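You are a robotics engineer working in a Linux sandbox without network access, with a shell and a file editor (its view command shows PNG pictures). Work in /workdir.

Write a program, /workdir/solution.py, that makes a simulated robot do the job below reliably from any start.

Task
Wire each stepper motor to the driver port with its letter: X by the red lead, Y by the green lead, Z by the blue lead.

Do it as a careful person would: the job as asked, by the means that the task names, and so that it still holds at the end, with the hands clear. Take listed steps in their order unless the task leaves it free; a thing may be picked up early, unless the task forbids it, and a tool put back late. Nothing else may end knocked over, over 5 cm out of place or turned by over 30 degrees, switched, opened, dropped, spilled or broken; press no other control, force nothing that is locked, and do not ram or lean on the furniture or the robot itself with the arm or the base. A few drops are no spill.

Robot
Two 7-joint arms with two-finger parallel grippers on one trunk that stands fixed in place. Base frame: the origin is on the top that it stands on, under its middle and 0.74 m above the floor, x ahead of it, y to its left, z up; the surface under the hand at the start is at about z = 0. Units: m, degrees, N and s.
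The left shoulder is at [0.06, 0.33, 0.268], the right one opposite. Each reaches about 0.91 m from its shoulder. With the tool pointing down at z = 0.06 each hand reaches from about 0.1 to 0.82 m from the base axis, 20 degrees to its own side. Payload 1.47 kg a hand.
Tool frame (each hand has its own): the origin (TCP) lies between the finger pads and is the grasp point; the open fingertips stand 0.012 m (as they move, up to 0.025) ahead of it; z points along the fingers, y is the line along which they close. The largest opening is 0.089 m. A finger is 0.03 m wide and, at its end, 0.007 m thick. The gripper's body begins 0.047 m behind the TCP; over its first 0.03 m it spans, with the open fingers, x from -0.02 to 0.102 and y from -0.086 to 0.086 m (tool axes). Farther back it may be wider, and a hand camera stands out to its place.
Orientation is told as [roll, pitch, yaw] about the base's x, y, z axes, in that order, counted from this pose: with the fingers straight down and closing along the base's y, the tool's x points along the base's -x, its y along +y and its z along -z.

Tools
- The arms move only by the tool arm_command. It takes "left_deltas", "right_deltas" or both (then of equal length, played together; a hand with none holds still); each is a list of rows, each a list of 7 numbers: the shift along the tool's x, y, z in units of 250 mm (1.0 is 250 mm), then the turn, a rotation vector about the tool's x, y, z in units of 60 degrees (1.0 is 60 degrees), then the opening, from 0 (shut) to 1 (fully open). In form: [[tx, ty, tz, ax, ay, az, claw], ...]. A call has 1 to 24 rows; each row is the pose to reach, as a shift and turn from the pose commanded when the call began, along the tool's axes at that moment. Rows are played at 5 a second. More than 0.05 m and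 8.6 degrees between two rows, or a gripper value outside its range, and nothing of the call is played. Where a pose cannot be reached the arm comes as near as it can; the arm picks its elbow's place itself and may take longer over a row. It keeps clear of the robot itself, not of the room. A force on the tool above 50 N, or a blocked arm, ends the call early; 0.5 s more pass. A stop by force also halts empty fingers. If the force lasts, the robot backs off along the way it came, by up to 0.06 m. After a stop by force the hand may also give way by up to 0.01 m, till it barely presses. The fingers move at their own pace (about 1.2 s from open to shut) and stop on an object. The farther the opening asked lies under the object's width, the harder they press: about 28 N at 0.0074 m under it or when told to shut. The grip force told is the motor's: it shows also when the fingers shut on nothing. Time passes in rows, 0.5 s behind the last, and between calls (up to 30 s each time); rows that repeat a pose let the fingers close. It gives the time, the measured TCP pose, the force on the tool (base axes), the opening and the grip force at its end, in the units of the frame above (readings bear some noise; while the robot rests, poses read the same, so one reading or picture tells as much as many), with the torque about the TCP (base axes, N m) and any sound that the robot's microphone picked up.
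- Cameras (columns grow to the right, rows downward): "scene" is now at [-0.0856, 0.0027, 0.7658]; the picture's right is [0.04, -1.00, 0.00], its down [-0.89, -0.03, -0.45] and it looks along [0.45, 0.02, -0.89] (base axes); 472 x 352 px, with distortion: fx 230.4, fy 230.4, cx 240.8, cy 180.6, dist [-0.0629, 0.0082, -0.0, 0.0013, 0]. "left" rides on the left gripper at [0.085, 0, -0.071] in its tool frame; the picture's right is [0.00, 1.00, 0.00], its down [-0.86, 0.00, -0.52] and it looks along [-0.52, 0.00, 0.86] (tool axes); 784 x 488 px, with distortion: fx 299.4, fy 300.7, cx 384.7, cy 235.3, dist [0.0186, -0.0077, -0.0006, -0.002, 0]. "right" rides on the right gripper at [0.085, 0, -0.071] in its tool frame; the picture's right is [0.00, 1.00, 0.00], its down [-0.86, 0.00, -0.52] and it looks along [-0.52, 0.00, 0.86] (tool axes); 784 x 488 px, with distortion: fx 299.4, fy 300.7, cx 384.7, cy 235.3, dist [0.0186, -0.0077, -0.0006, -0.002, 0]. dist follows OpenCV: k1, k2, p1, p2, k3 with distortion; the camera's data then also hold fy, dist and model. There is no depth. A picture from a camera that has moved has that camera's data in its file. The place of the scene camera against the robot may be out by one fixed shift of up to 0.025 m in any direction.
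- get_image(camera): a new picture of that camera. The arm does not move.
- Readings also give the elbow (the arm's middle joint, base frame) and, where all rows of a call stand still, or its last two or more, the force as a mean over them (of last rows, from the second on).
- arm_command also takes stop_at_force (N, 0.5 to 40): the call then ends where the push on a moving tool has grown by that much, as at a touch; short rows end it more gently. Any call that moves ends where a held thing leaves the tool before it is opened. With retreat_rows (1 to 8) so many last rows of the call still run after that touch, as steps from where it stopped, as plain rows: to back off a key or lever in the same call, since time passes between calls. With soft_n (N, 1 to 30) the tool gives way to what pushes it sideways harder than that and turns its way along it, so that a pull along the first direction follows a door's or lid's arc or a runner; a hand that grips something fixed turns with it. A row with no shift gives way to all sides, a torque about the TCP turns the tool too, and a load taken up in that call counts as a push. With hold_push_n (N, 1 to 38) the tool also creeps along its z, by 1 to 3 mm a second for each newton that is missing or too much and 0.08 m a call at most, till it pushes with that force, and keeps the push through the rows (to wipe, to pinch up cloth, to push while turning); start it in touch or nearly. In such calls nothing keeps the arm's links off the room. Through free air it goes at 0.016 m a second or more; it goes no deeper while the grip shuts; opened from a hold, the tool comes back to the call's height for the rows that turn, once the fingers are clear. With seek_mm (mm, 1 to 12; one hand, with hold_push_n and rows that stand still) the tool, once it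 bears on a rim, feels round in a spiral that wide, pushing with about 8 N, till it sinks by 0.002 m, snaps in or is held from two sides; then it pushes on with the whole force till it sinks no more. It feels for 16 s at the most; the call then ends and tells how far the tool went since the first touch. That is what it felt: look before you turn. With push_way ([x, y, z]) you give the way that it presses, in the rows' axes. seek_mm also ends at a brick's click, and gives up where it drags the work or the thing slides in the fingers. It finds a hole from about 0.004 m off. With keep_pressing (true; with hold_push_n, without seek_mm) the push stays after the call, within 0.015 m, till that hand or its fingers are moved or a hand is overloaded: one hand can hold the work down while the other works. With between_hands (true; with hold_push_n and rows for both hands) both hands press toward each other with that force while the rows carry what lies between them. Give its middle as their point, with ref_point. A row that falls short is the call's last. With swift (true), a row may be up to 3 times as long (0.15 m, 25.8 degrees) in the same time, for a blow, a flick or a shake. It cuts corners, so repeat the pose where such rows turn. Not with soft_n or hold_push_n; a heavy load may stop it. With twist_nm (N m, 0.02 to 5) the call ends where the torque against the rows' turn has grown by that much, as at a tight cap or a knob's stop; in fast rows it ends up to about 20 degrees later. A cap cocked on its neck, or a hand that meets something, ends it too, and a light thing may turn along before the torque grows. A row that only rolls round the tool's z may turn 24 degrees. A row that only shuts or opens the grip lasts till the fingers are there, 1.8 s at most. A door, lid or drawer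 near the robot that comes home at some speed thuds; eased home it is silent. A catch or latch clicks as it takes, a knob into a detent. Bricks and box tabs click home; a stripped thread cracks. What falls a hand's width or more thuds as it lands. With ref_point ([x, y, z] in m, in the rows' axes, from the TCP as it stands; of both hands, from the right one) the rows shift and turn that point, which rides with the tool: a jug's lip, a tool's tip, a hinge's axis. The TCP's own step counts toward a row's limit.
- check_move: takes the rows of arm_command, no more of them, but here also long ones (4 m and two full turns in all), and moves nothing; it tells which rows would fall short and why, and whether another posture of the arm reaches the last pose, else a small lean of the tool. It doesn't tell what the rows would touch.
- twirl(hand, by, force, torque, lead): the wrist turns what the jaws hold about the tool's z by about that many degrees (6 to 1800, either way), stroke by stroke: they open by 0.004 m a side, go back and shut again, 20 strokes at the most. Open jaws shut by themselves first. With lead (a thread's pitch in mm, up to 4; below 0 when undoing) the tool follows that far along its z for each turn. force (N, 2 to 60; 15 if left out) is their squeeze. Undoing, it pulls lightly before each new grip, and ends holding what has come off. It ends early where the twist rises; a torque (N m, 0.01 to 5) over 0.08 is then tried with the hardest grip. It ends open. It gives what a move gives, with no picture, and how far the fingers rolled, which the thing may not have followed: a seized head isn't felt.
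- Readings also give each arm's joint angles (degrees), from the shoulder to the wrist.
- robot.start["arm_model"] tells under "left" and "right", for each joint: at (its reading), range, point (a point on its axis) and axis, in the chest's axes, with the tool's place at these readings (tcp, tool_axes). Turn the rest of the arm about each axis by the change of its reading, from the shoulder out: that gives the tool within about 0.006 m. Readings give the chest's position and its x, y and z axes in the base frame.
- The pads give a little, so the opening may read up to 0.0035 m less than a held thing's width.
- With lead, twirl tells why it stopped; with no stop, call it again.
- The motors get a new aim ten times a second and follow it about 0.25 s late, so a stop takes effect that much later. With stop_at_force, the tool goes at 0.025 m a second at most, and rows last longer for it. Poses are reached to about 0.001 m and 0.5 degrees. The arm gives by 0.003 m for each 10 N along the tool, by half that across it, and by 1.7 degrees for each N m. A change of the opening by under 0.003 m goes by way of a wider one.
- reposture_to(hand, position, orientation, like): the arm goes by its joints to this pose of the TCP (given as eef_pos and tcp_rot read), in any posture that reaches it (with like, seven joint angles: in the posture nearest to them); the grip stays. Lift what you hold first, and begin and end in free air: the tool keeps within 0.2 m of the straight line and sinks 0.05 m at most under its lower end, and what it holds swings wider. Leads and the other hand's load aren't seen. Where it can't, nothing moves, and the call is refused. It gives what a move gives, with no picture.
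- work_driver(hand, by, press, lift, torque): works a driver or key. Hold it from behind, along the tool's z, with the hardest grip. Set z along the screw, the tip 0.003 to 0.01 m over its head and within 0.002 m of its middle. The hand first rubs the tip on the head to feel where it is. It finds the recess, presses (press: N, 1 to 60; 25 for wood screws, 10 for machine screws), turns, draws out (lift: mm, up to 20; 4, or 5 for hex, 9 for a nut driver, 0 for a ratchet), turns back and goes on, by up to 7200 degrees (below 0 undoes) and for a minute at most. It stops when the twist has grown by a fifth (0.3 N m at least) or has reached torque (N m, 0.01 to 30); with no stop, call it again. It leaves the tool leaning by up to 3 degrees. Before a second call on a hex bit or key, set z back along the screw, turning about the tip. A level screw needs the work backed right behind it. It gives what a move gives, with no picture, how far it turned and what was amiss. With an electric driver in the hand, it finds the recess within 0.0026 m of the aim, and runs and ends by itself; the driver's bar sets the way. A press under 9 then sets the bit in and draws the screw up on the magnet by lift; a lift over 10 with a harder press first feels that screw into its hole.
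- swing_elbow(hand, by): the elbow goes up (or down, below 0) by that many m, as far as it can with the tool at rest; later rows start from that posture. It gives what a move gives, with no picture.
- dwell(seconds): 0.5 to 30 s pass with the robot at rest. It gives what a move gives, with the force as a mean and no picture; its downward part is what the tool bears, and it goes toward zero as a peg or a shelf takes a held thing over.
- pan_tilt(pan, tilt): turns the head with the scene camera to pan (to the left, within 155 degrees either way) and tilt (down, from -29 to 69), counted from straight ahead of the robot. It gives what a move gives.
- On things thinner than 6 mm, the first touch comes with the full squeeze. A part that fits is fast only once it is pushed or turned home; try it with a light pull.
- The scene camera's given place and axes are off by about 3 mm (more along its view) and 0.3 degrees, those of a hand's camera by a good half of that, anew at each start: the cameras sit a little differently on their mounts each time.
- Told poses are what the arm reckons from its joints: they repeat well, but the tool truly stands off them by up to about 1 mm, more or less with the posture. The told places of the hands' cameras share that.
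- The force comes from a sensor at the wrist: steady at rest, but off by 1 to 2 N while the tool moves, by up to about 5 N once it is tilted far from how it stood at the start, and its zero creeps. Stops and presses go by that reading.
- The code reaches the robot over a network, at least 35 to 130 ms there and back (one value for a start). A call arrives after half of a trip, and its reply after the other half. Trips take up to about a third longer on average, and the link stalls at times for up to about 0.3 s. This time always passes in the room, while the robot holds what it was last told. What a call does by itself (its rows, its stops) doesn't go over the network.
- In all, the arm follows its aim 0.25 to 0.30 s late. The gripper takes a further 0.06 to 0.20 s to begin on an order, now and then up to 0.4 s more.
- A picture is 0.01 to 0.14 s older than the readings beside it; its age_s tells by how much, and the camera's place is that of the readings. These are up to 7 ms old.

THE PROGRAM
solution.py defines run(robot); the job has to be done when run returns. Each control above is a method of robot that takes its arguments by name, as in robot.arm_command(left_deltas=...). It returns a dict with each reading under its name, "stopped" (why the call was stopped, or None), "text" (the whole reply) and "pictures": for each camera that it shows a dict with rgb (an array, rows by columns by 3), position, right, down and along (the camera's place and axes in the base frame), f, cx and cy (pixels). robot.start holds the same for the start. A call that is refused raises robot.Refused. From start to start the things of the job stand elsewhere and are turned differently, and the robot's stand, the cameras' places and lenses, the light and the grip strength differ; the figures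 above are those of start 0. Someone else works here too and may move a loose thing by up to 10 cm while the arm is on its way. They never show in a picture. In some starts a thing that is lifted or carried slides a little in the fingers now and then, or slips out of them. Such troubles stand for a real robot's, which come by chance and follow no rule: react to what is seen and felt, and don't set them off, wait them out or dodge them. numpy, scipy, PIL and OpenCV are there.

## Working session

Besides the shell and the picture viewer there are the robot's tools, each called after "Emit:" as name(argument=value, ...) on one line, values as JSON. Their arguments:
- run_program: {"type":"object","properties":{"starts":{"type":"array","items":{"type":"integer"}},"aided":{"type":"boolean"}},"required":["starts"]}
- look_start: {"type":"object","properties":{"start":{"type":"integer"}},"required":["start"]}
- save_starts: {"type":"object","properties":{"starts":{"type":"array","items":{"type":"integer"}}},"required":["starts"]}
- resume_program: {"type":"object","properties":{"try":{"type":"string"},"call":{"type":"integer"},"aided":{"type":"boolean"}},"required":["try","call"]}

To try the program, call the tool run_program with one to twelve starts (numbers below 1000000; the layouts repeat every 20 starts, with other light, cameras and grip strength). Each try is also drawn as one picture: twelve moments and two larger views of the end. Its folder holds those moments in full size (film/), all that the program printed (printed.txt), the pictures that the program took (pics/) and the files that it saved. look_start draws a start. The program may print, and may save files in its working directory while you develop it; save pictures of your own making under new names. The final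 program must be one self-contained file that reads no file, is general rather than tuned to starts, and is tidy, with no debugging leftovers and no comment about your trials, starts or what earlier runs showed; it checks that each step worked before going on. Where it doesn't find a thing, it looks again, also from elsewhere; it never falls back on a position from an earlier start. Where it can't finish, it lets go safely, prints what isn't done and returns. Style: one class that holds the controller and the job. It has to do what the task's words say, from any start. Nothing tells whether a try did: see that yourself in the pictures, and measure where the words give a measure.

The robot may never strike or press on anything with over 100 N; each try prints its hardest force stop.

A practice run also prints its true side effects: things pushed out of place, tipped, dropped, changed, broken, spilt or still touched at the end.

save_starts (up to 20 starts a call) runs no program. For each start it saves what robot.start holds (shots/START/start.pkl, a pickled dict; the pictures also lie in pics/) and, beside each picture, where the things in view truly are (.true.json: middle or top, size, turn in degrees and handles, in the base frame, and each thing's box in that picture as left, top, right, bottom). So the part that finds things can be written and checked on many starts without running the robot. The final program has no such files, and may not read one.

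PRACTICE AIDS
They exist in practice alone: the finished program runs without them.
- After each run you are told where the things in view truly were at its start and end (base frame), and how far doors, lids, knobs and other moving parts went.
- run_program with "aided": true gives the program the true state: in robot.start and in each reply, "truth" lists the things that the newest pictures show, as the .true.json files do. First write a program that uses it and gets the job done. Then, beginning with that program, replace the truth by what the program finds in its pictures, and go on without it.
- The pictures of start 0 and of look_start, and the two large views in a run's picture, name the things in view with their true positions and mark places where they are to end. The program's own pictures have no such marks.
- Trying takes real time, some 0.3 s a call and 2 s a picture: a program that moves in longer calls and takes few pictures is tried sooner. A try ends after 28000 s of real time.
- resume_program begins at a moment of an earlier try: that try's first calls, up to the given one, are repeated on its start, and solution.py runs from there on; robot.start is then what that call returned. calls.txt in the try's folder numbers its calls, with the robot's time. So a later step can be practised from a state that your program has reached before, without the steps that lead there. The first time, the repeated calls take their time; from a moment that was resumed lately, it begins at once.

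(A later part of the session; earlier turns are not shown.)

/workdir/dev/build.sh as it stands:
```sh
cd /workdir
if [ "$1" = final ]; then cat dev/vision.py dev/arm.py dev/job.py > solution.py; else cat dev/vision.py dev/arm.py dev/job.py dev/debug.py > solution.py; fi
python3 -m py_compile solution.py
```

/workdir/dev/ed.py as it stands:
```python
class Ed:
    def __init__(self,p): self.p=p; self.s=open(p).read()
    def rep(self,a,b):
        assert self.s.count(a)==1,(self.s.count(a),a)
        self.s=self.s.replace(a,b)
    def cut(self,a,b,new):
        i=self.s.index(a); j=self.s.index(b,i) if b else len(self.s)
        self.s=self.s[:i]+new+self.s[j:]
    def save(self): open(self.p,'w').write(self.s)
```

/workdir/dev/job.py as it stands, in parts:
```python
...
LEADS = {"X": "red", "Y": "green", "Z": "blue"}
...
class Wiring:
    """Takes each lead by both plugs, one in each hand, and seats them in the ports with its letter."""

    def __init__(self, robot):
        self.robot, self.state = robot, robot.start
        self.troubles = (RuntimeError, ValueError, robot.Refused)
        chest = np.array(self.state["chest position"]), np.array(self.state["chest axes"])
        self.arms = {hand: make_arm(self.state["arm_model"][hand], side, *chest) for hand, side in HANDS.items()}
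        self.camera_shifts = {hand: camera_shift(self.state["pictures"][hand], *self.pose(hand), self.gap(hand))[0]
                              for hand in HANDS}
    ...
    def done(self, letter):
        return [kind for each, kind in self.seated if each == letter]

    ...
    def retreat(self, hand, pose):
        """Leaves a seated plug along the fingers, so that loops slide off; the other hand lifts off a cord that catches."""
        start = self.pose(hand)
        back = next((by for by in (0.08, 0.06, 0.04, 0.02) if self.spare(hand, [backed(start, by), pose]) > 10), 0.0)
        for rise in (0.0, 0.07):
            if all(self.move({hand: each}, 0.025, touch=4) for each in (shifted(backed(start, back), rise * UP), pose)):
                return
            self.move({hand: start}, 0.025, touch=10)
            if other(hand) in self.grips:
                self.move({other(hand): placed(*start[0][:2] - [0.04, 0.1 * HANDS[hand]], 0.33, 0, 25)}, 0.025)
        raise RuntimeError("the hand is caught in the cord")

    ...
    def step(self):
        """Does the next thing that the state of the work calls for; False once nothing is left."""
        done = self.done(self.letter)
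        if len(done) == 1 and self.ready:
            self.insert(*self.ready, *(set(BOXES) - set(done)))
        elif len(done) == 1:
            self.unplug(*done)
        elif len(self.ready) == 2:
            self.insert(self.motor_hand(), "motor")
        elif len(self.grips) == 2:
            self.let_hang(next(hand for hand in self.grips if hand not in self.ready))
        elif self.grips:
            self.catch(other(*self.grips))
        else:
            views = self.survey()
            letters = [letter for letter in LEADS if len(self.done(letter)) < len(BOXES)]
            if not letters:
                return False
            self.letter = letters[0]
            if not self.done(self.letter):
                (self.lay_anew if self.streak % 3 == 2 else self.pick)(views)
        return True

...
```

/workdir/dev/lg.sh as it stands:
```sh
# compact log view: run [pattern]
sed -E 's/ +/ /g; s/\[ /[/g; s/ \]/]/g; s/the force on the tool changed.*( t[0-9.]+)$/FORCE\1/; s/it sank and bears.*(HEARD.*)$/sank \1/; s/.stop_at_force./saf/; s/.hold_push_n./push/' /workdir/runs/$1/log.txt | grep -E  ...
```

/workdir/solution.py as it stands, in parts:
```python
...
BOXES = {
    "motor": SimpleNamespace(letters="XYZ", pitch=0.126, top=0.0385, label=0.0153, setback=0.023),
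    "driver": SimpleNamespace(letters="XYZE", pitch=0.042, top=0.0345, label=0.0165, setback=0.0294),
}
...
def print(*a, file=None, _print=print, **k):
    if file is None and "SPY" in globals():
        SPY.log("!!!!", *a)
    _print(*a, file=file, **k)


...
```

```bash
cd /workdir && for s in 240 241 242 244 248 256; do echo == $s; sh dev/lg.sh 032_start$s "STEP|!!!!|push_home|find_label|held |truth|find_row" 190 | grep -B9 -A2 "seek_mm" | grep -v "^STEP" | grep -E "find_label|push_home|held|truth|^--" | cut -c1-185; done | head -150
```

```text
== 240
 truth rl[198 119 133] rp[281 15 40]t1 rp[194 220 47]t0 gl[185 42 88] gp[281 57 40]t1 gp[189 -29 46]t0 bl[231 221 193] bp[190 97 98]t9 bp[358 321 124]t18
 held right true-believed(tool mm) [-2.4 0.3 -0.5] tilt 9 believed 0.3
 held left true-believed(tool mm) [-0.5 0.7 -0.8] tilt 18 believed 15.4
 find_label [1.4 -0.6 0.] s0.94 X0.64 Y0.63 Z0.91
863 insert>push_home r [205.7 95.5 89.6] [0 65 -1] F[0.7 0.1 -0.1] g14.8 j[3 58 56 102 7 78 -123] s46 {saf: 8} t1300.3
865 insert>push_home r [205.1 96.2 81.4] [0 65 -1] F[0.6 0.2 1.] g14.8 j[3 59 55 101 6 77 -123] s46 {saf: 5} stopped in row 7 (right hand): FORCE t1302.5
866 insert>push_home>press r [203.2 96. 73.9] [-1 66 -2] F[-1.7 -2.3 14.2] g14.8 j[4 61 55 100 6 77 -123] s46 {push: 16} t1304.8
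867 insert>push_home>press r [202.9 94. 73.] [5 65 4] F[0.6 1. 0.] g15.2 j[3 60 56 102 6 76 -125] s47 {push: 16, 'seek_mm': 4} stopped in row 8 (right hand): it sank and bears again, or
868 insert>push_home>press r [203.4 94.6 69.5] [5 65 4] F[1.8 -4.7 22.6] g14.8 j[3 61 55 102 5 76 -125] s47 {push: 24} HEARD snap t1314.4
== 241
 truth rl[245 83 202] rp[362 -22 128]t15 rp[193 204 99]t0
 held left true-believed(tool mm) [-1.4 0.3 0.1] tilt 0 believed 0.2
 held right true-believed(tool mm) [2.3 -0. -2.] tilt 15 believed 15.5
 find_label [-2.1 3.5 0.] s0.88 X0.88 Y0.73 Z0.69
189 insert>push_home l [203.8 207.7 90.4] [0 65 0] F[-0.8 0.9 0.2] g15.1 j[-55 51 71 137 -14 89 -133] s48 {saf: 8} t251.4
191 insert>push_home l [204.4 206.9 81.4] [0 65 0] F[-0.6 1.8 0.7] g15.1 j[-54 51 70 137 -15 88 -133] s48 {saf: 5} stopped in row 7 (left hand): FORCE t253.4
192 insert>push_home>press l [204.9 207.7 71.9] [0 65 0] F[1. 2.8 8.9] g15.1 j[-53 52 68 137 -16 87 -133] s48 {push: 16} t255.6
193 insert>push_home>press l [205.7 207.6 69.2] [1 66 0] F[-0.8 1.5 1.2] g15.1 j[-51 53 66 135 -16 88 -133] s48 {push: 16, 'seek_mm': 4} stopped in row 8 (left hand): sank HEARD snap t2
 truth rl[235 124 183] rp[356 50 127]t15 rp[191 208 46]t1
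--
 truth rl[204 85 140] rp[276 -19 40]t1 rp[191 208 46]t1 gl[267 46 178] gp[357 182 123]t14 gp[191 -46 104]t0
 held right true-believed(tool mm) [3.1 0.1 -3.2] tilt 0 believed 0.4
 held left true-believed(tool mm) [-1. -0.2 0.4] tilt 14 believed 15.3
 find_label [2.2 3.4 0.] s0.92 X0.69 Y0.94 Z0.65
422 insert>push_home r [205.3 -41.9 89.9] [0 65 0] F[-0.6 0.4 1.6] g15.1 j[-26 60 68 123 -6 79 -121] s54 {saf: 8} t587.6
424 insert>push_home r [205.7 -41.8 77.] [1 64 1] F[-0.9 1.9 4.] g15.1 j[-25 61 66 123 -7 78 -122] s54 {saf: 5} stopped in row 10 (right hand): FORCE t590.2
425 insert>push_home>press r [204.6 -42. 71.1] [1 64 1] F[-1.3 1.2 11.5] g15.1 j[-24 61 66 122 -8 77 -122] s54 {push: 16} t592.4
426 insert>push_home>press r [204.8 -43.1 70.] [4 64 4] F[-1.7 0.4 4.3] g14.8 j[-26 61 66 124 -8 76 -123] s54 {push: 16, 'seek_mm': 4} stopped in row 8 (right hand): it sank and bears a
427 insert>push_home>press r [204.6 -42.8 65.5] [4 64 4] F[-0.5 -3.1 21.1] g14.8 j[-25 61 66 123 -9 76 -123] s54 {push: 24} HEARD snap t601.8
--
 truth rl[190 88 111] rp[276 -20 40]t3 rp[191 207 46]t1 gl[231 -51 166] gp[278 17 95]t1 gp[192 -42 47]t1
 held left true-believed(tool mm) [-0.9 -0.9 0.5] tilt 1 believed 0.1
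 find_label [-0.6 4.5 0.] s0.91 X0.65 Y0.93 Z0.65 E0.64
446 insert>push_home l [290.7 20.8 86.3] [0 65 -4] F[-0.7 0.9 0.7] g15.1 j[-10 60 56 98 -3 93 -129] s46 {saf: 8} t630.5
448 insert>push_home l [290.8 21. 75.9] [0 65 -3] F[-0.4 2.3 1.] g15.1 j[-9 61 55 98 -3 93 -129] s47 {saf: 5} stopped in row 8 (left hand): FORCE t632.8
449 insert>push_home>press l [292. 21.5 65.6] [1 66 -3] F[0.4 5.1 10.] g15.1 j[-8 62 54 97 -4 93 -130] s47 {push: 16} t634.9
450 insert>push_home>press l [291.7 21.9 63.6] [-1 65 -4] F[-0.5 1.2 1.9] g15.1 j[-9 62 54 98 -4 92 -130] s47 {push: 16, 'seek_mm': 4} stopped in row 7 (left hand): sank HEARD snap t636
 truth rl[190 88 111] rp[276 -20 40]t3 rp[191 207 46]t1 gl[237 -37 144] gp[278 23 40]t1 gp[192 -42 47]t1
--
 truth rl[190 88 111] rp[276 -20 40]t3 rp[191 207 46]t1 gl[237 -37 144] gp[278 23 40]t1 gp[192 -42 47]t1 bl[252 -30 209] bp[355 -145 127]t14 bp[190 82 100]t1
 held right true-believed(tool mm) [2.2 -0.5 -1.9] tilt 14 believed 14.9
 held left true-believed(tool mm) [-0.6 0.3 0.5] tilt 1 believed 0.5
 find_label [1.1 0.7 0.] s0.92 X0.63 Y0.63 Z0.91
649 insert>push_home l [203.1 82.1 89.9] [0 65 0] F[-0.7 0.7 1.3] g14.8 j[-31 53 67 128 -4 80 -127] s48 {saf: 8} t920.3
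651 insert>push_home l [204.5 82.6 80.7] [0 65 0] F[0.7 0.8 1.3] g14.8 j[-30 54 65 127 -5 79 -127] s48 {saf: 5} stopped in row 7 (left hand): FORCE t922.3
652 insert>push_home>press l [204.7 82.3 72.5] [0 65 0] F[1.4 3.5 10.4] g14.8 j[-29 55 64 127 -5 79 -128] s48 {push: 16} t924.5
653 insert>push_home>press l [205. 82.9 69.7] [-1 66 0] F[-0.3 0.9 1.7] g14.8 j[-29 56 63 127 -5 79 -128] s49 {push: 16, 'seek_mm': 4} stopped in row 8 (left hand): sank HEARD snap t927
 truth rl[189 88 111] rp[276 -20 40]t3 rp[191 207 46]t1 gl[237 -38 143] gp[278 23 40]t0 gp[192 -42 47]t1 bl[245 83 191] bp[357 43 127]t14 bp[192 82 46]t0
== 242
 truth rl[216 115 86] rp[197 228 46]t0 rp[293 13 40]t1 gl[182 39 128] gp[291 55 40]t0 gp[183 -21 46]t0 bl[258 -8 206] bp[368 -124 126]t15 bp[186 103 99]t2
 held right true-believed(tool mm) [0.4 0.9 -1.6] tilt 15 believed 14.9
 held left true-believed(tool mm) [-0.7 -0. 1.5] tilt 2 believed 0.1
 find_label [1.8 1.4 0.] s0.90 X0.62 Y0.61 Z0.89
621 insert>push_home l [202.7 102.6 90.1] [0 65 -3] F[-2. 4.8 -0.8] g15.2 j[-32 53 67 128 -6 83 -129] s48 {saf: 8} t891.7
623 insert>push_home l [203.3 102.6 81.9] [0 65 -3] F[-2. 4.8 -0.6] g15.2 j[-32 53 66 128 -7 82 -129] s48 {saf: 5} stopped in row 7 (left hand): FORCE t893.7
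624 insert>push_home>press l [203.3 102.9 72.8] [-1 65 -3] F[-2.1 7.7 11.7] g15.2 j[-31 54 64 128 -8 81 -129] s48 {push: 16} t895.9
625 insert>push_home>press l [203.5 103.8 70.3] [-3 65 -6] F[-2.4 5.4 0.3] g15.2 j[-32 55 64 128 -8 81 -130] s48 {push: 16, 'seek_mm': 4} stopped in row 8 (left hand): sank HEARD snap t
 truth rl[212 111 84] rp[197 228 46]t0 rp[293 13 40]t1 gl[183 50 74] gp[291 55 40]t1 gp[183 -21 46]t0 bl[249 115 190] bp[367 79 126]t15 bp[190 104 46]t1
== 244
 truth rl[219 110 146] rp[283 2 40]t1 rp[197 225 46]t1 gl[227 104 186] gp[173 -24 97]t9 gp[361 199 127]t13
 held right true-believed(tool mm) [-3.1 0.1 -0.4] tilt 9 believed 0.4
 held left true-believed(tool mm) [1.3 -0.1 -0.7] tilt 13 believed 14.8
 find_label [2. 0.4 0.] s0.94 X0.67 Y0.92 Z0.68
469 insert>push_home r [187. -24.3 89.7] [0 65 -6] F[0.6 -0.4 -0.1] g14.7 j[-26 57 68 128 -1 71 -121] s52 {saf: 8} t674.8
471 insert>push_home r [184.8 -24.7 80.6] [0 66 -5] F[-2. -0.2 -0.5] g14.7 j[-25 58 66 128 -1 71 -122] s52 {saf: 5} stopped in row 7 (right hand): FORCE t676.8
472 insert>push_home>press r [185.3 -24.8 74.3] [1 66 -4] F[-2.1 -0.7 13.7] g14.7 j[-24 59 65 127 -2 71 -122] s52 {push: 16} t679.0
473 insert>push_home>press r [185.3 -23.3 73.8] [-4 65 -9] F[0.5 -0.6 0.6] g15.2 j[-24 58 65 127 -2 70 -120] s51 {push: 16, 'seek_mm': 4} stopped in row 8 (right hand): it sank and bear
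474 insert>push_home>press r [185.7 -23.2 70.3] [-4 66 -9] F[2.7 -7. 21.9] g15.2 j[-23 59 64 126 -2 71 -121] s52 {push: 24} HEARD snap t687.1
--
 truth rl[202 110 131] rp[283 2 40]t1 rp[197 225 46]t1 gl[181 44 130] gp[173 -23 46]t1 gp[283 44 40]t1 bl[236 -36 183] bp[361 -126 125]t16 bp[185 100 100]t1
 held right true-believed(tool mm) [0.8 0.6 -0.3] tilt 16 believed 14.8
 held left true-believed(tool mm) [-0.5 -0.6 -1.4] tilt 1 believed 0.2
 find_label [0.2 -1.1 0.] s0.91 X0.66 Y0.69 Z0.89
686 insert>push_home l [196.5 98.7 90.5] [0 65 -6] F[-0.4 0.4 0.9] g14.7 j[-31 54 67 128 -7 84 -128] s49 {saf: 8} t1013.7
688 insert>push_home l [196.9 99.5 79.] [-1 65 -6] F[-0.5 0.6 0.8] g14.7 j[-30 55 66 127 -8 83 -128] s49 {saf: 5} stopped in row 8 (left hand): FORCE t1015.9
689 insert>push_home>press l [197. 99.6 70.6] [0 66 -6] F[-0.2 3.2 10.1] g14.7 j[-29 56 64 127 -9 83 -128] s50 {push: 16} t1018.0
690 insert>push_home>press l [197.6 100.3 67.8] [-1 66 -5] F[-0.1 0.4 1.] g14.7 j[-30 56 64 128 -9 81 -129] s50 {push: 16, 'seek_mm': 4} stopped in row 8 (left hand): sank HEARD snap t1
 truth rl[195 109 115] rp[283 2 40]t1 rp[197 225 46]t1 gl[175 51 100] gp[173 -23 46]t1 gp[283 44 40]t1 bl[248 41 170] bp[361 68 126]t16 bp[185 101 46]t0
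--
 truth rl[195 109 115] rp[283 2 40]t1 rp[197 225 46]t1 gl[175 51 100] gp[173 -23 46]t1 gp[283 44 40]t1 bl[217 38 157] bp[283 87 96]t5 bp[185 101 46]t0
 held right true-believed(tool mm) [-0.3 -0.1 -0.4] tilt 5 believed 0.3
 find_label [1. -2. 0.] s0.92 X0.63 Y0.65 Z0.93 E0.70
712 insert>push_home r [297.2 85.2 86.3] [1 65 0] F[0.3 0.2 -0.6] g14.7 j[6 65 52 81 2 93 -124] s46 {saf: 8} t1056.2
714 insert>push_home r [297.8 85.6 75.] [1 65 0] F[0.2 0.2 0.5] g14.7 j[6 66 51 81 2 92 -125] s47 {saf: 5} stopped in row 9 (right hand): FORCE t1058.5
715 insert>push_home>press r [296.4 86.5 72.9] [1 66 1] F[-2.4 -3.6 14.2] g14.7 j[7 67 51 80 2 93 -125] s47 {push: 16} t1060.7
716 insert>push_home>press r [294.8 84.6 62.7] [5 65 4] F[0.4 0.2 0.3] g14.7 j[5 67 51 83 1 89 -127] s47 {push: 16, 'seek_mm': 4} stopped in row 8 (right hand): sank HEARD snap t1063.3
 truth rl[195 109 115] rp[283 2 40]t1 rp[197 225 46]t1 gl[175 51 100] gp[173 -23 46]t1 gp[283 44 40]t1 bl[223 27 115] bp[282 86 40]t3 bp[185 101 46]t0
== 248
 truth rl[209 89 87] rp[196 199 46]t0 rp[283 2 40]t0 gl[175 24 111] gp[187 -51 46]t0 gp[283 44 40]t0 bl[242 196 199] bp[189 73 98]t1 bp[361 298 125]t14
 held right true-believed(tool mm) [-1.3 -0.5 1.2] tilt 1 believed 0.3
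 held left true-believed(tool mm) [-0.2 0.3 -1.6] tilt 14 believed 14.8
 find_label [2.6 0.1 0.] s0.89 X0.59 Y0.65 Z0.86
637 insert>push_home r [202.8 74.8 90.1] [0 65 -1] F[-1.5 1.4 0.6] g15.2 j[0 56 57 107 7 76 -124] s45 {saf: 8} t919.4
639 insert>push_home r [203.1 75. 81.9] [0 64 -2] F[-1.6 0.9 2.] g15.2 j[0 57 56 106 6 75 -124] s45 {saf: 5} stopped in row 7 (right hand): FORCE t921.4
640 insert>push_home>press r [203.8 74.9 75.1] [-1 64 -2] F[-1.4 -3.6 14.9] g15.2 j[0 57 56 106 6 75 -124] s45 {push: 16} t923.7
641 insert>push_home>press r [204. 71.6 74.6] [6 64 2] F[-2.3 0.5 2.8] g14.9 j[-3 57 57 110 6 71 -126] s46 {push: 16, 'seek_mm': 4} stopped in row 8 (right hand): it sank and bears agai
642 insert>push_home>press r [204. 72. 70.] [6 64 1] F[-1.6 -6.6 22.1] g15.2 j[-2 58 57 110 6 71 -126] s46 {push: 24} HEARD snap t942.9
== 256
 truth rl[207 96 144] rp[278 -5 40]t1 rp[183 217 46]t0 gl[237 87 201] gp[184 -36 101]t0 gp[356 191 124]t13
 held right true-believed(tool mm) [-0.1 0.1 -1.1] tilt 0 believed 0.2
 held left true-believed(tool mm) [-0.2 -0.1 0.3] tilt 13 believed 14.6
 find_label [-0.7 2.6 0.] s0.93 X0.78 Y0.89 Z0.68
409 insert>push_home r [194.5 -33.4 89.2] [0 65 0] F[0.4 -0.2 -0.6] g15.2 j[-24 58 67 124 -4 77 -122] s52 {saf: 8} t585.9
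411 insert>push_home r [195.3 -33.1 78.7] [0 65 0] F[0.6 -0.6 -0.7] g15.2 j[-23 59 66 123 -5 76 -122] s52 {saf: 5} stopped in row 7 (right hand): FORCE t588.0
412 insert>push_home>press r [195.2 -33. 71.6] [0 65 0] F[1.8 -3.3 14.2] g15.2 j[-22 60 65 123 -6 76 -123] s53 {push: 16} t590.3
413 insert>push_home>press r [196.3 -35.6 68.1] [7 66 4] F[-0.4 -0.5 0.1] g14.8 j[-25 61 65 125 -5 74 -125] s54 {push: 16, 'seek_mm': 4} stopped in row 8 (right hand): sank HEARD snap t
 truth rl[214 104 145] rp[279 -5 40]t2 rp[183 217 46]t0 gl[231 17 188] gp[183 -33 46]t2 gp[356 53 124]t14
```

```bash
cd /workdir && sh dev/lg.sh 032_start240 "STEP|!!!!|PIC|push_home" 150 | head -120; ls runs/032_start240/*.pkl | xargs -n1 basename | tr '\n' ' '; cat dev/pk.py
```

```text
STEP 0 None grips ready seated
7 survey PIC 1 right
8 survey PIC 2 left
35 pick PIC 3 right
38 pick PIC 4 right
42 pick PIC 5 right
STEP 51 X grips right ready seated
76 catch PIC 6 left
79 catch PIC 7 left
88 catch PIC 8 left
91 catch PIC 9 left
94 catch PIC 10 left
STEP 102 X grips right left ready left seated
STEP 130 X grips left ready left seated
141 catch PIC 11 right
144 catch PIC 12 right
154 catch PIC 13 right
157 catch PIC 14 right
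160 catch PIC 15 right
STEP 181 X grips left right ready right left seated
!!!! Setback: a plug slipped out of the fingers.
STEP 184 X grips right ready right seated
220 catch PIC 16 left
223 catch PIC 17 left
233 catch PIC 18 left
236 catch PIC 19 left
239 catch PIC 20 left
!!!! Setback: the plug hung askew and has to be taken anew.
STEP 250 X grips right left ready right seated
STEP 271 X grips right ready right seated
280 catch PIC 21 left
283 catch PIC 22 left
295 catch PIC 23 left
298 catch PIC 24 left
301 catch PIC 25 left
STEP 327 X grips right left ready right left seated
330 insert>approach PIC 26 right
331 insert>approach PIC 27 left
336 insert PIC 28 left
338 insert>push_home l [206. 219.7 89.9] [0 65 -1] F[0.6 -0.3 -0.3] g14.8 j[-55 46 69 137 -12 89 -138] s43 {saf: 8} t508.6
340 insert>push_home l [207.1 219.6 79.8] [0 65 -1] F[2.7 -0.2 -0.4] g14.8 j[-53 47 67 137 -13 88 -138] s43 {saf: 5} stopped in row 7 (left hand): FOR
341 insert>push_home>press l [207.3 219.7 70.3] [0 65 -1] F[3.6 1.8 8.3] g14.8 j[-51 48 65 136 -14 88 -138] s44 {push: 16} HEARD snap t513.1
STEP 350 X grips right ready right seated ('X', 'motor')
354 insert>approach PIC 29 right
355 insert>approach PIC 30 left
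361 insert PIC 31 right
363 insert>push_home r [295.9 15.7 85.1] [0 65 1] F[0.6 0. -0.7] g14.8 j[-5 61 54 94 0 92 -127] s46 {saf: 8} t542.1
365 insert>push_home r [295.8 15.6 70.8] [0 65 1] F[0.1 -0.2 -3.4] g14.8 j[-4 62 54 93 -1 91 -128] s46 {saf: 5} stopped in row 10 (right hand): FORCE 
366 insert>push_home>press r [296.3 15.9 63.2] [0 65 1] F[-0.3 -5.7 16.5] g14.8 j[-3 64 53 92 -1 91 -128] s47 {push: 16} HEARD snap t547.1
STEP 373 X grips ready seated ('X', 'motor') ('X', 'driver')
382 survey PIC 32 right
383 survey PIC 33 left
405 pick PIC 34 left
408 pick PIC 35 left
411 pick PIC 36 left
STEP 422 Y grips left ready seated ('X', 'motor') ('X', 'driver')
442 catch PIC 37 right
445 catch PIC 38 right
458 catch PIC 39 right
461 catch PIC 40 right
464 catch PIC 41 right
STEP 475 Y grips left right ready right seated ('X', 'motor') ('X', 'driver')
!!!! Setback: a plug slipped out of the fingers.
STEP 482 Y grips left ready seated ('X', 'motor') ('X', 'driver')
496 catch PIC 42 right
499 catch PIC 43 right
513 catch PIC 44 right
516 catch PIC 45 right
519 catch PIC 46 right
STEP 530 Y grips left right ready right seated ('X', 'motor') ('X', 'driver')
STEP 559 Y grips right ready right seated ('X', 'motor') ('X', 'driver')
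571 catch PIC 47 left
574 catch PIC 48 left
587 catch PIC 49 left
590 catch PIC 50 left
593 catch PIC 51 left
STEP 618 Y grips right left ready left right seated ('X', 'motor') ('X', 'driver')
622 insert>approach PIC 52 right
623 insert>approach PIC 53 left
628 insert PIC 54 right
630 insert>push_home r [201.2 -28.3 90.8] [0 60 -1] F[0.9 0.3 -0.4] g14.8 j[-25 56 70 125 -6 74 -120] s52 {saf: 8} t954.8
632 insert>push_home r [201.2 -29.4 78.6] [0 60 -2] F[0.5 0.2 -3.1] g14.8 j[-24 57 68 125 -7 73 -120] s52 {saf: 5} stopped in row 9 (right hand): FORC
633 insert>push_home>press r [201.9 -29. 70.4] [0 60 -1] F[1. -4.3 17.5] g14.8 j[-23 58 67 125 -7 73 -121] s52 {push: 16} HEARD snap t959.5
STEP 640 Y grips left ready left seated ('X', 'motor') ('X', 'driver') ('Y', 'motor')
643 insert>approach PIC 55 right
644 insert>approach PIC 56 left
648 insert PIC 57 left
650 insert>push_home l [294. 56.6 85.1] [0 64 1] F[0.5 -0.4 -0.5] g14.8 j[-19 57 58 106 -3 90 -130] s46 {saf: 8} t987.5
652 insert>push_home l [294. 57.1 65.] [0 64 1] F[0.1 -1.9 -3.1] g14.8 j[-18 59 56 106 -4 88 -130] s46 {saf: 5} stopped in row 12 (left hand): FORCE t
653 insert>push_home>press l [294.1 56.9 60.] [0 65 1] F[0.1 1.9 16.1] g14.8 j[-17 60 56 106 -5 88 -131] s46 {push: 16} HEARD snap t993.0
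STEP 660 Y grips ready seated ('X', 'motor') ('X', 'driver') ('Y', 'motor') ('Y', 'driver')
670 survey PIC 58 right
671 survey PIC 59 left
701 pick PIC 60 left
705 pick PIC 61 left
709 pick PIC 62 left
STEP 720 Z grips left ready seated ('X', 'motor') ('X', 'driver') ('Y', 'motor') ('Y', 'driver')
747 catch PIC 63 right
750 catch PIC 64 right
759 catch PIC 65 right
762 catch PIC 66 right
765 catch PIC 67 right
STEP 773 Z grips left right ready right seated ('X', 'motor') ('X', 'driver') ('Y', 'motor') ('Y', 'driver')
STEP 801 Z grips right ready right seated ('X', 'motor') ('X', 'driver') ('Y', 'motor') ('Y', 'driver')
812 catch PIC 68 left
815 catch PIC 69 left
823 catch PIC 70 left
826 catch PIC 71 left
829 catch PIC 72 left
STEP 849 Z grips right left ready left right seated ('X', 'motor') ('X', 'driver') ('Y', 'motor') ('Y', 'driver')
854 insert>approach PIC 73 right
855 insert>approach PIC 74 left
861 insert PIC 75 right
863 insert>push_home r [205.7 95.5 89.6] [0 65 -1] F[0.7 0.1 -0.1] g14.8 j[3 58 56 102 7 78 -123] s46 {saf: 8} t1300.3
865 insert>push_home r [205.1 96.2 81.4] [0 65 -1] F[0.6 0.2 1.] g14.8 j[3 59 55 101 6 77 -123] s46 {saf: 5} stopped in row 7 (right hand): FORCE t130
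866 insert>push_home>press r [203.2 96. 73.9] [-1 66 -2] F[-1.7 -2.3 14.2] g14.8 j[4 61 55 100 6 77 -123] s46 {push: 16} t1304.8
867 insert>push_home>press r [202.9 94. 73.] [5 65 4] F[0.6 1. 0.] g15.2 j[3 60 56 102 6 76 -125] s47 {push: 16, 'seek_mm': 4} stopped in row 8 (right
868 insert>push_home>press r [203.4 94.6 69.5] [5 65 4] F[1.8 -4.7 22.6] g14.8 j[3 61 55 102 5 76 -125] s47 {push: 24} HEARD snap t1314.4
STEP 875 Z grips left ready left seated ('X', 'motor') ('X', 'driver') ('Y', 'motor') ('Y', 'driver') ('Z', 'motor')
881 insert>approach PIC 76 right
001_survey_r.pkl 002_survey_l.pkl 003_pick_r.pkl 004_pick_r.pkl 005_pick_r.pkl 006_catch_l.pkl 007_catch_l.pkl 008_catch_l.pkl 009_catch_l.pkl 010_catch_l.pkl 011_catch_r.pkl 012_catch_r.pkl 013_catch_r.pkl 014_catch_r.pkl 015_catch_r.pkl 016_catch_l.pkl 017_catch_l.pkl 018_catch_l.pkl 019_catch_l.pkl 020_catch_l.pkl 021_catch_l.pkl 022_catch_l.pkl 023_catch_l.pkl 024_catch_l.pkl 025_catch_l.pkl 026_insert_r.pkl 027_insert_l.pkl 028_insert_l.pkl 029_insert_r.pkl 030_insert_l.pkl 031_insert_r.pkl 032_survey_r.pkl 033_survey_l.pkl 034_pick_l.pkl 035_pick_l.pkl 036_pick_l.pkl 037_catch_r.pkl 038_catch_r.pkl 039_catch_r.pkl 040_catch_r.pkl 041_catch_r.pkl 042_catch_r.pkl 043_catch_r.pkl 044_catch_r.pkl 045_catch_r.pkl 046_catch_r.pkl 047_catch_l.pkl 048_catch_l.pkl 049_catch_l.pkl 050_catch_l.pkl 051_catch_l.pkl 052_insert_r.pkl 053_insert_l.pkl 054_insert_r.pkl 055_insert_r.pkl 056_insert_l.pkl 057_insert_l.pkl 058_survey_r.pkl 059_survey_l.pkl 060_pick_l.pkl 061_pick_l.pkl 062_pick_l.pkl 063_catch_r.pkl 064_catch_r.pkl 065_catch_r.pkl 066_catch_r.pkl 067_catch_r.pkl 068_catch_l.pkl 069_catch_l.pkl 070_catch_l.pkl 071_catch_l.pkl 072_catch_l.pkl 073_insert_r.pkl 074_insert_l.pkl 075_insert_r.pkl 076_insert_r.pkl 077_insert_l.pkl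 078_insert_l.pkl 079_survey_r.pkl 080_survey_l.pkl import sys,cv2,numpy as np,pickle
out=sys.argv[1]; cols=int(sys.argv[2]); k=float(sys.argv[3]); ims=[]
for f in sys.argv[4:]:
    r=pickle.load(open(f,'rb')); p=list(r['pictures'].values())[0]
    im=np.ascontiguousarray(cv2.resize(p['rgb'],None,fx=k,fy=k,interpolation=cv2.INTER_AREA)[:,:,::-1])
    cv2.putText(im,f[5:-4],(5,15),0,0.5,(0,255,255),1); ims.append(im)
while len(ims)%cols: ims.append(ims[0]*0)
cv2.imwrite(out,np.vstack([np.hstack(ims[i:i+cols]) for i in range(0,len(ims),cols)]))
```

```bash
cd /workdir && d=runs/032_start240 && python3 dev/pk.py view/a.png 3 0.75 $d/001*.pkl $d/029*.pkl $d/032*.pkl $d/033*.pkl $d/058*.pkl $d/073*.pkl $d/075*.pkl $d/079*.pkl $d/080*.pkl
```

```text
(no output)
```

View /workdir/view/a.png

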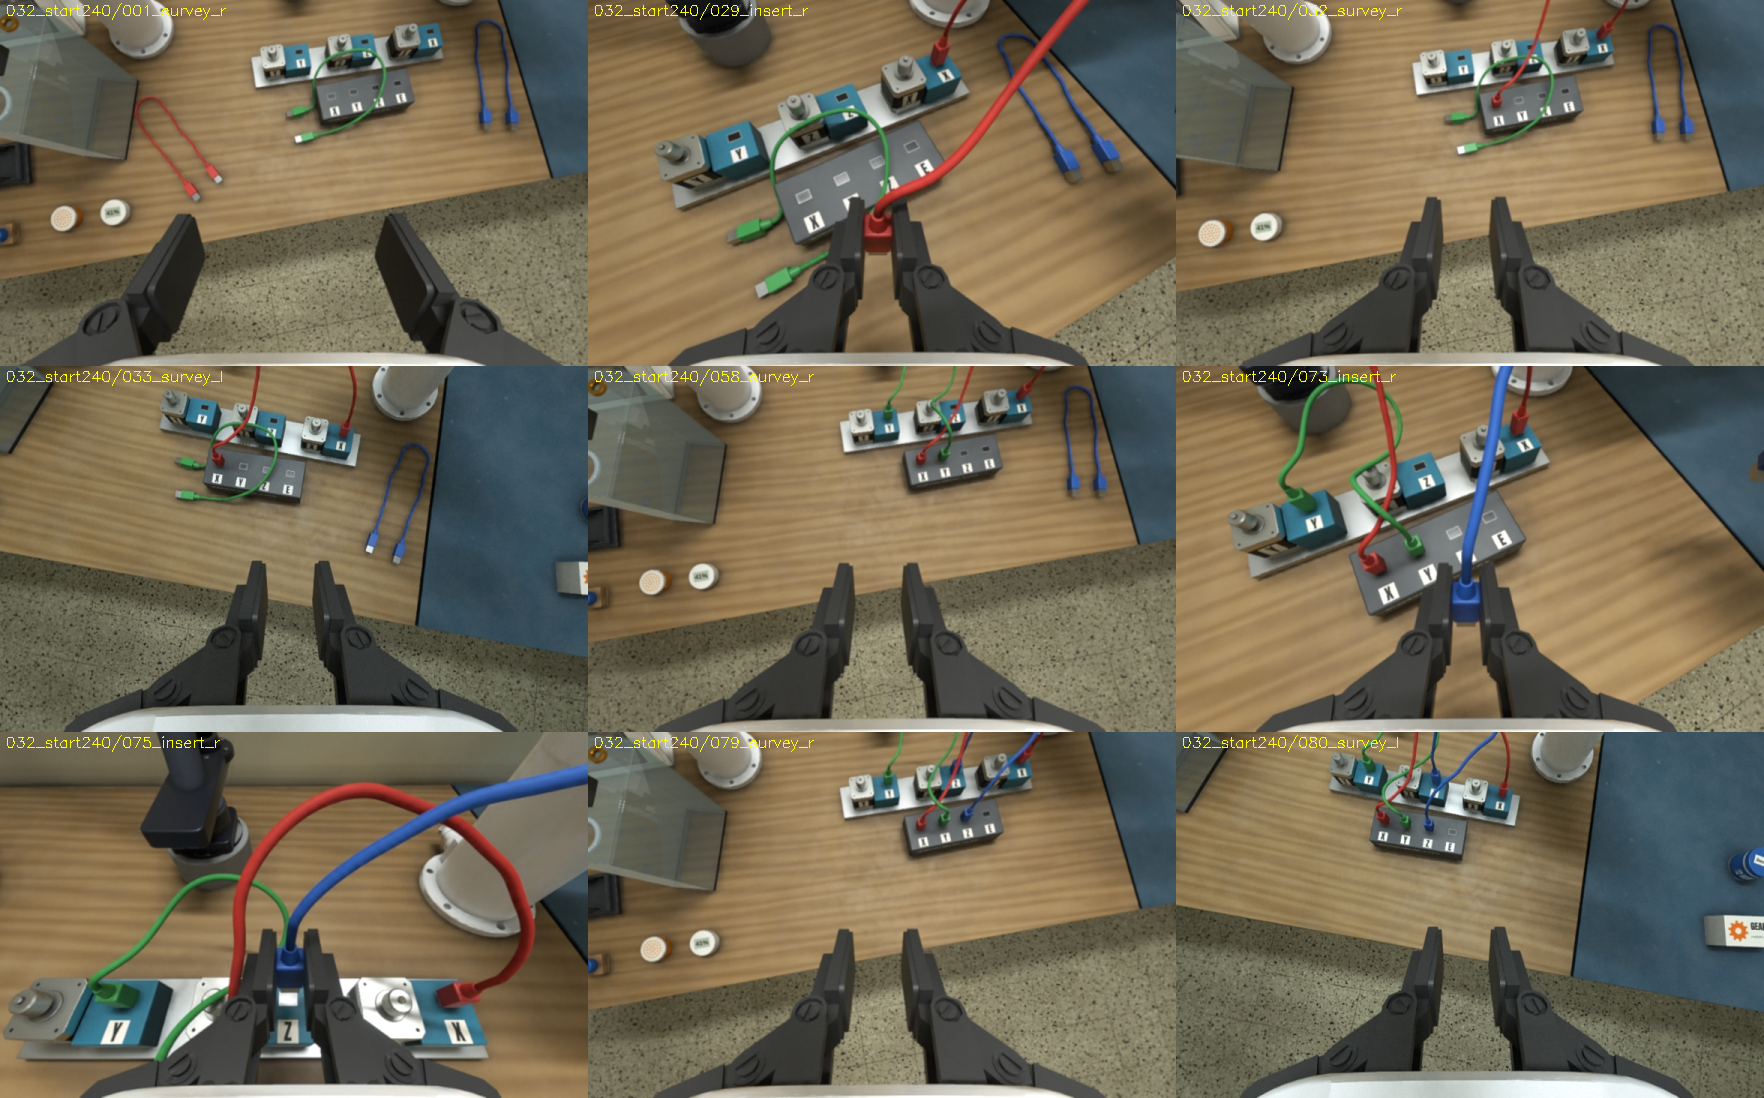

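```bash
cd /workdir && cat > /tmp/e3.py <<'E'
exec(open('dev/ed.py').read())
e=Ed('dev/job.py')
e.rep('''            letters = [letter for letter in LEADS if len(self.done(letter)) < len(BOXES)]
            if not letters:
                return False
            self.letter = letters[0]
''','''            self.letter = next((letter for letter in LEADS if len(self.done(letter)) < len(BOXES)), None)
            if not self.letter:
                return False
''')
e.rep('''"""Takes each lead by both plugs, one in each hand, and seats them in the ports with its letter."""''',
      '''"""Takes the leads in their order, each by both plugs, and seats these in the ports with its letter."""''')
e.rep('''        """Leaves a seated plug along the fingers, so that loops slide off; the other hand lifts off a cord that catches."""''',
      '''        """Leaves a seated plug along the fingers, so that loops slide off; if a cord catches, lifts it and leaves steeply."""''')
e.save()
E
python3 /tmp/e3.py && sh dev/build.sh final && cp solution.py dev/final_b.py && awk 'length>130{print FILENAME": "FNR": "length}' solution.py; wc solution.py; python3 -m pyflakes solution.py 2>/dev/null; grep -n -i -E "debug|trial|start [0-9]|pickle|open\(|truth|TODO" solution.py; python3 - <<'E'
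import ast,re
s=open('/workdir/solution.py').read()
t=ast.parse(s)
names=[n.name for n in ast.walk(t) if isinstance(n,ast.FunctionDef)]+[x.id for n in t.body if isinstance(n,ast.Assign) for y in n.targets for x in ast.walk(y) if isinstance(x,ast.Name)]
print([n for n in names if len(re.findall(r'\b'+n+r'\b',s))<2])
E
sed -n '/def retreat/,/def unplug/p;/# The job/,$p' solution.py
```

```text
 1100  6706 55855 solution.py
192:        def misfit(trial):
193:            return np.einsum("epi,ei->e", pixels(points, trial) - start, normal) / 8 - offset
['__init__']
    def retreat(self, hand, pose):
        """Leaves a seated plug along the fingers, so that loops slide off; if a cord catches, lifts it and leaves steeply."""
        start = self.pose(hand)
        back = next((by for by in (0.08, 0.06, 0.04, 0.02) if self.spare(hand, [backed(start, by), pose]) > 10), 0.0)
        for rise in (0.0, 0.07):
            if all(self.move({hand: each}, 0.025, touch=4) for each in (shifted(backed(start, back), rise * UP), pose)):
                return
            self.move({hand: start}, 0.025, touch=10)
            if other(hand) in self.grips:
                self.move({other(hand): placed(*start[0][:2] - [0.04, 0.1 * HANDS[hand]], 0.33, 0, 25)}, 0.025)
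        raise RuntimeError("the hand is caught in the cord")

    def unplug(self, kind):
    # The job

    def motor_hand(self):
        """The hand on the motor's side; in doubt the one that leaves the slack on the far side of the ports yet to fill."""
        motor, driver = (self.seat(self.letter, kind)[0][1] for kind in ("motor", "driver"))
        later = [self.seat(letter, "driver")[0][1] - driver for letter in LEADS if not self.done(letter)]
        return "left" if motor - driver + 1.5 * np.mean(later) > 0 else "right"

    def step(self):
        """Does the next thing that the state of the work calls for; False once nothing is left."""
        done = self.done(self.letter)
        if len(done) == 1 and self.ready:
            self.insert(*self.ready, *(set(BOXES) - set(done)))
        elif len(done) == 1:
            self.unplug(*done)
        elif len(self.ready) == 2:
            self.insert(self.motor_hand(), "motor")
        elif len(self.grips) == 2:
            self.let_hang(next(hand for hand in self.grips if hand not in self.ready))
        elif self.grips:
            self.catch(other(*self.grips))
        else:
            views = self.survey()
            self.letter = next((letter for letter in LEADS if len(self.done(letter)) < len(BOXES)), None)
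            if not self.letter:
                return False
            if not self.done(self.letter):
                (self.lay_anew if self.streak % 3 == 2 else self.pick)(views)
        return True

    def tidy(self):
        """After a setback: frees the hands, and lays down a lead that keeps resisting."""
        for hand in HANDS:
            if hand not in self.grips and not self.openings[hand]:
                self.attempt(self.let_go, hand, AJAR)
        if self.grips and (self.streak % 4 == 0 or self.setbacks >= PATIENCE):
            self.put_down()
        for hand in HANDS:
            self.withdraw(hand)

    def run(self):
        while self.setbacks < PATIENCE:
            try:
                if not self.step():
                    print("All three motors are wired.")
                    return
                self.streak = 0
            except self.troubles as setback:
                print(f"Setback: {setback}.")
                self.setbacks += 1
                self.streak += 1
                self.tidy()
        for letter, kind in itertools.product(LEADS, BOXES):
            if kind not in self.done(letter):
                print(f"Not done: the {LEADS[letter]} lead is not in the {kind}'s {letter} port.")


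def run(robot):
    Wiring(robot).run()
```

```bash
cd /workdir && grep -h "stands" runs/032_*/log.txt | python3 -c "
import sys,re
rows=[(max(eval(l[l.index('['):])),l.strip()) for l in sys.stdin]
rows.sort(); print(len(rows)); [print(r[1]) for r in rows[:12]]"; grep -h -A4 "survey PIC.*left" runs/032_*/log.txt | grep find_row | awk '{print $2}' | sort | uniq -c; sed -i 's/def misfit(trial):/def misfit(guess):/; s/pixels(points, trial) - start/pixels(points, guess) - start/' dev/vision.py && sh dev/build.sh final && cp solution.py dev/final_b.py && grep -c trial solution.py
```

```text
148
stands Z motor [0.97, 0.39]
stands X driver [0.93, 1.0]
stands X driver [0.98, 1.0]
stands X driver [0.99, 1.0]
stands X driver [1.0, 0.8]
stands X driver [1.0, 1.0]
stands X driver [1.0, 1.0]
stands X driver [1.0, 1.0]
stands X driver [1.0, 1.0]
stands X driver [1.0, 1.0]
stands X driver [1.0, 1.0]
stands X driver [1.0, 1.0]
      2 None
     48 XYZE
     97 YZX
0
```

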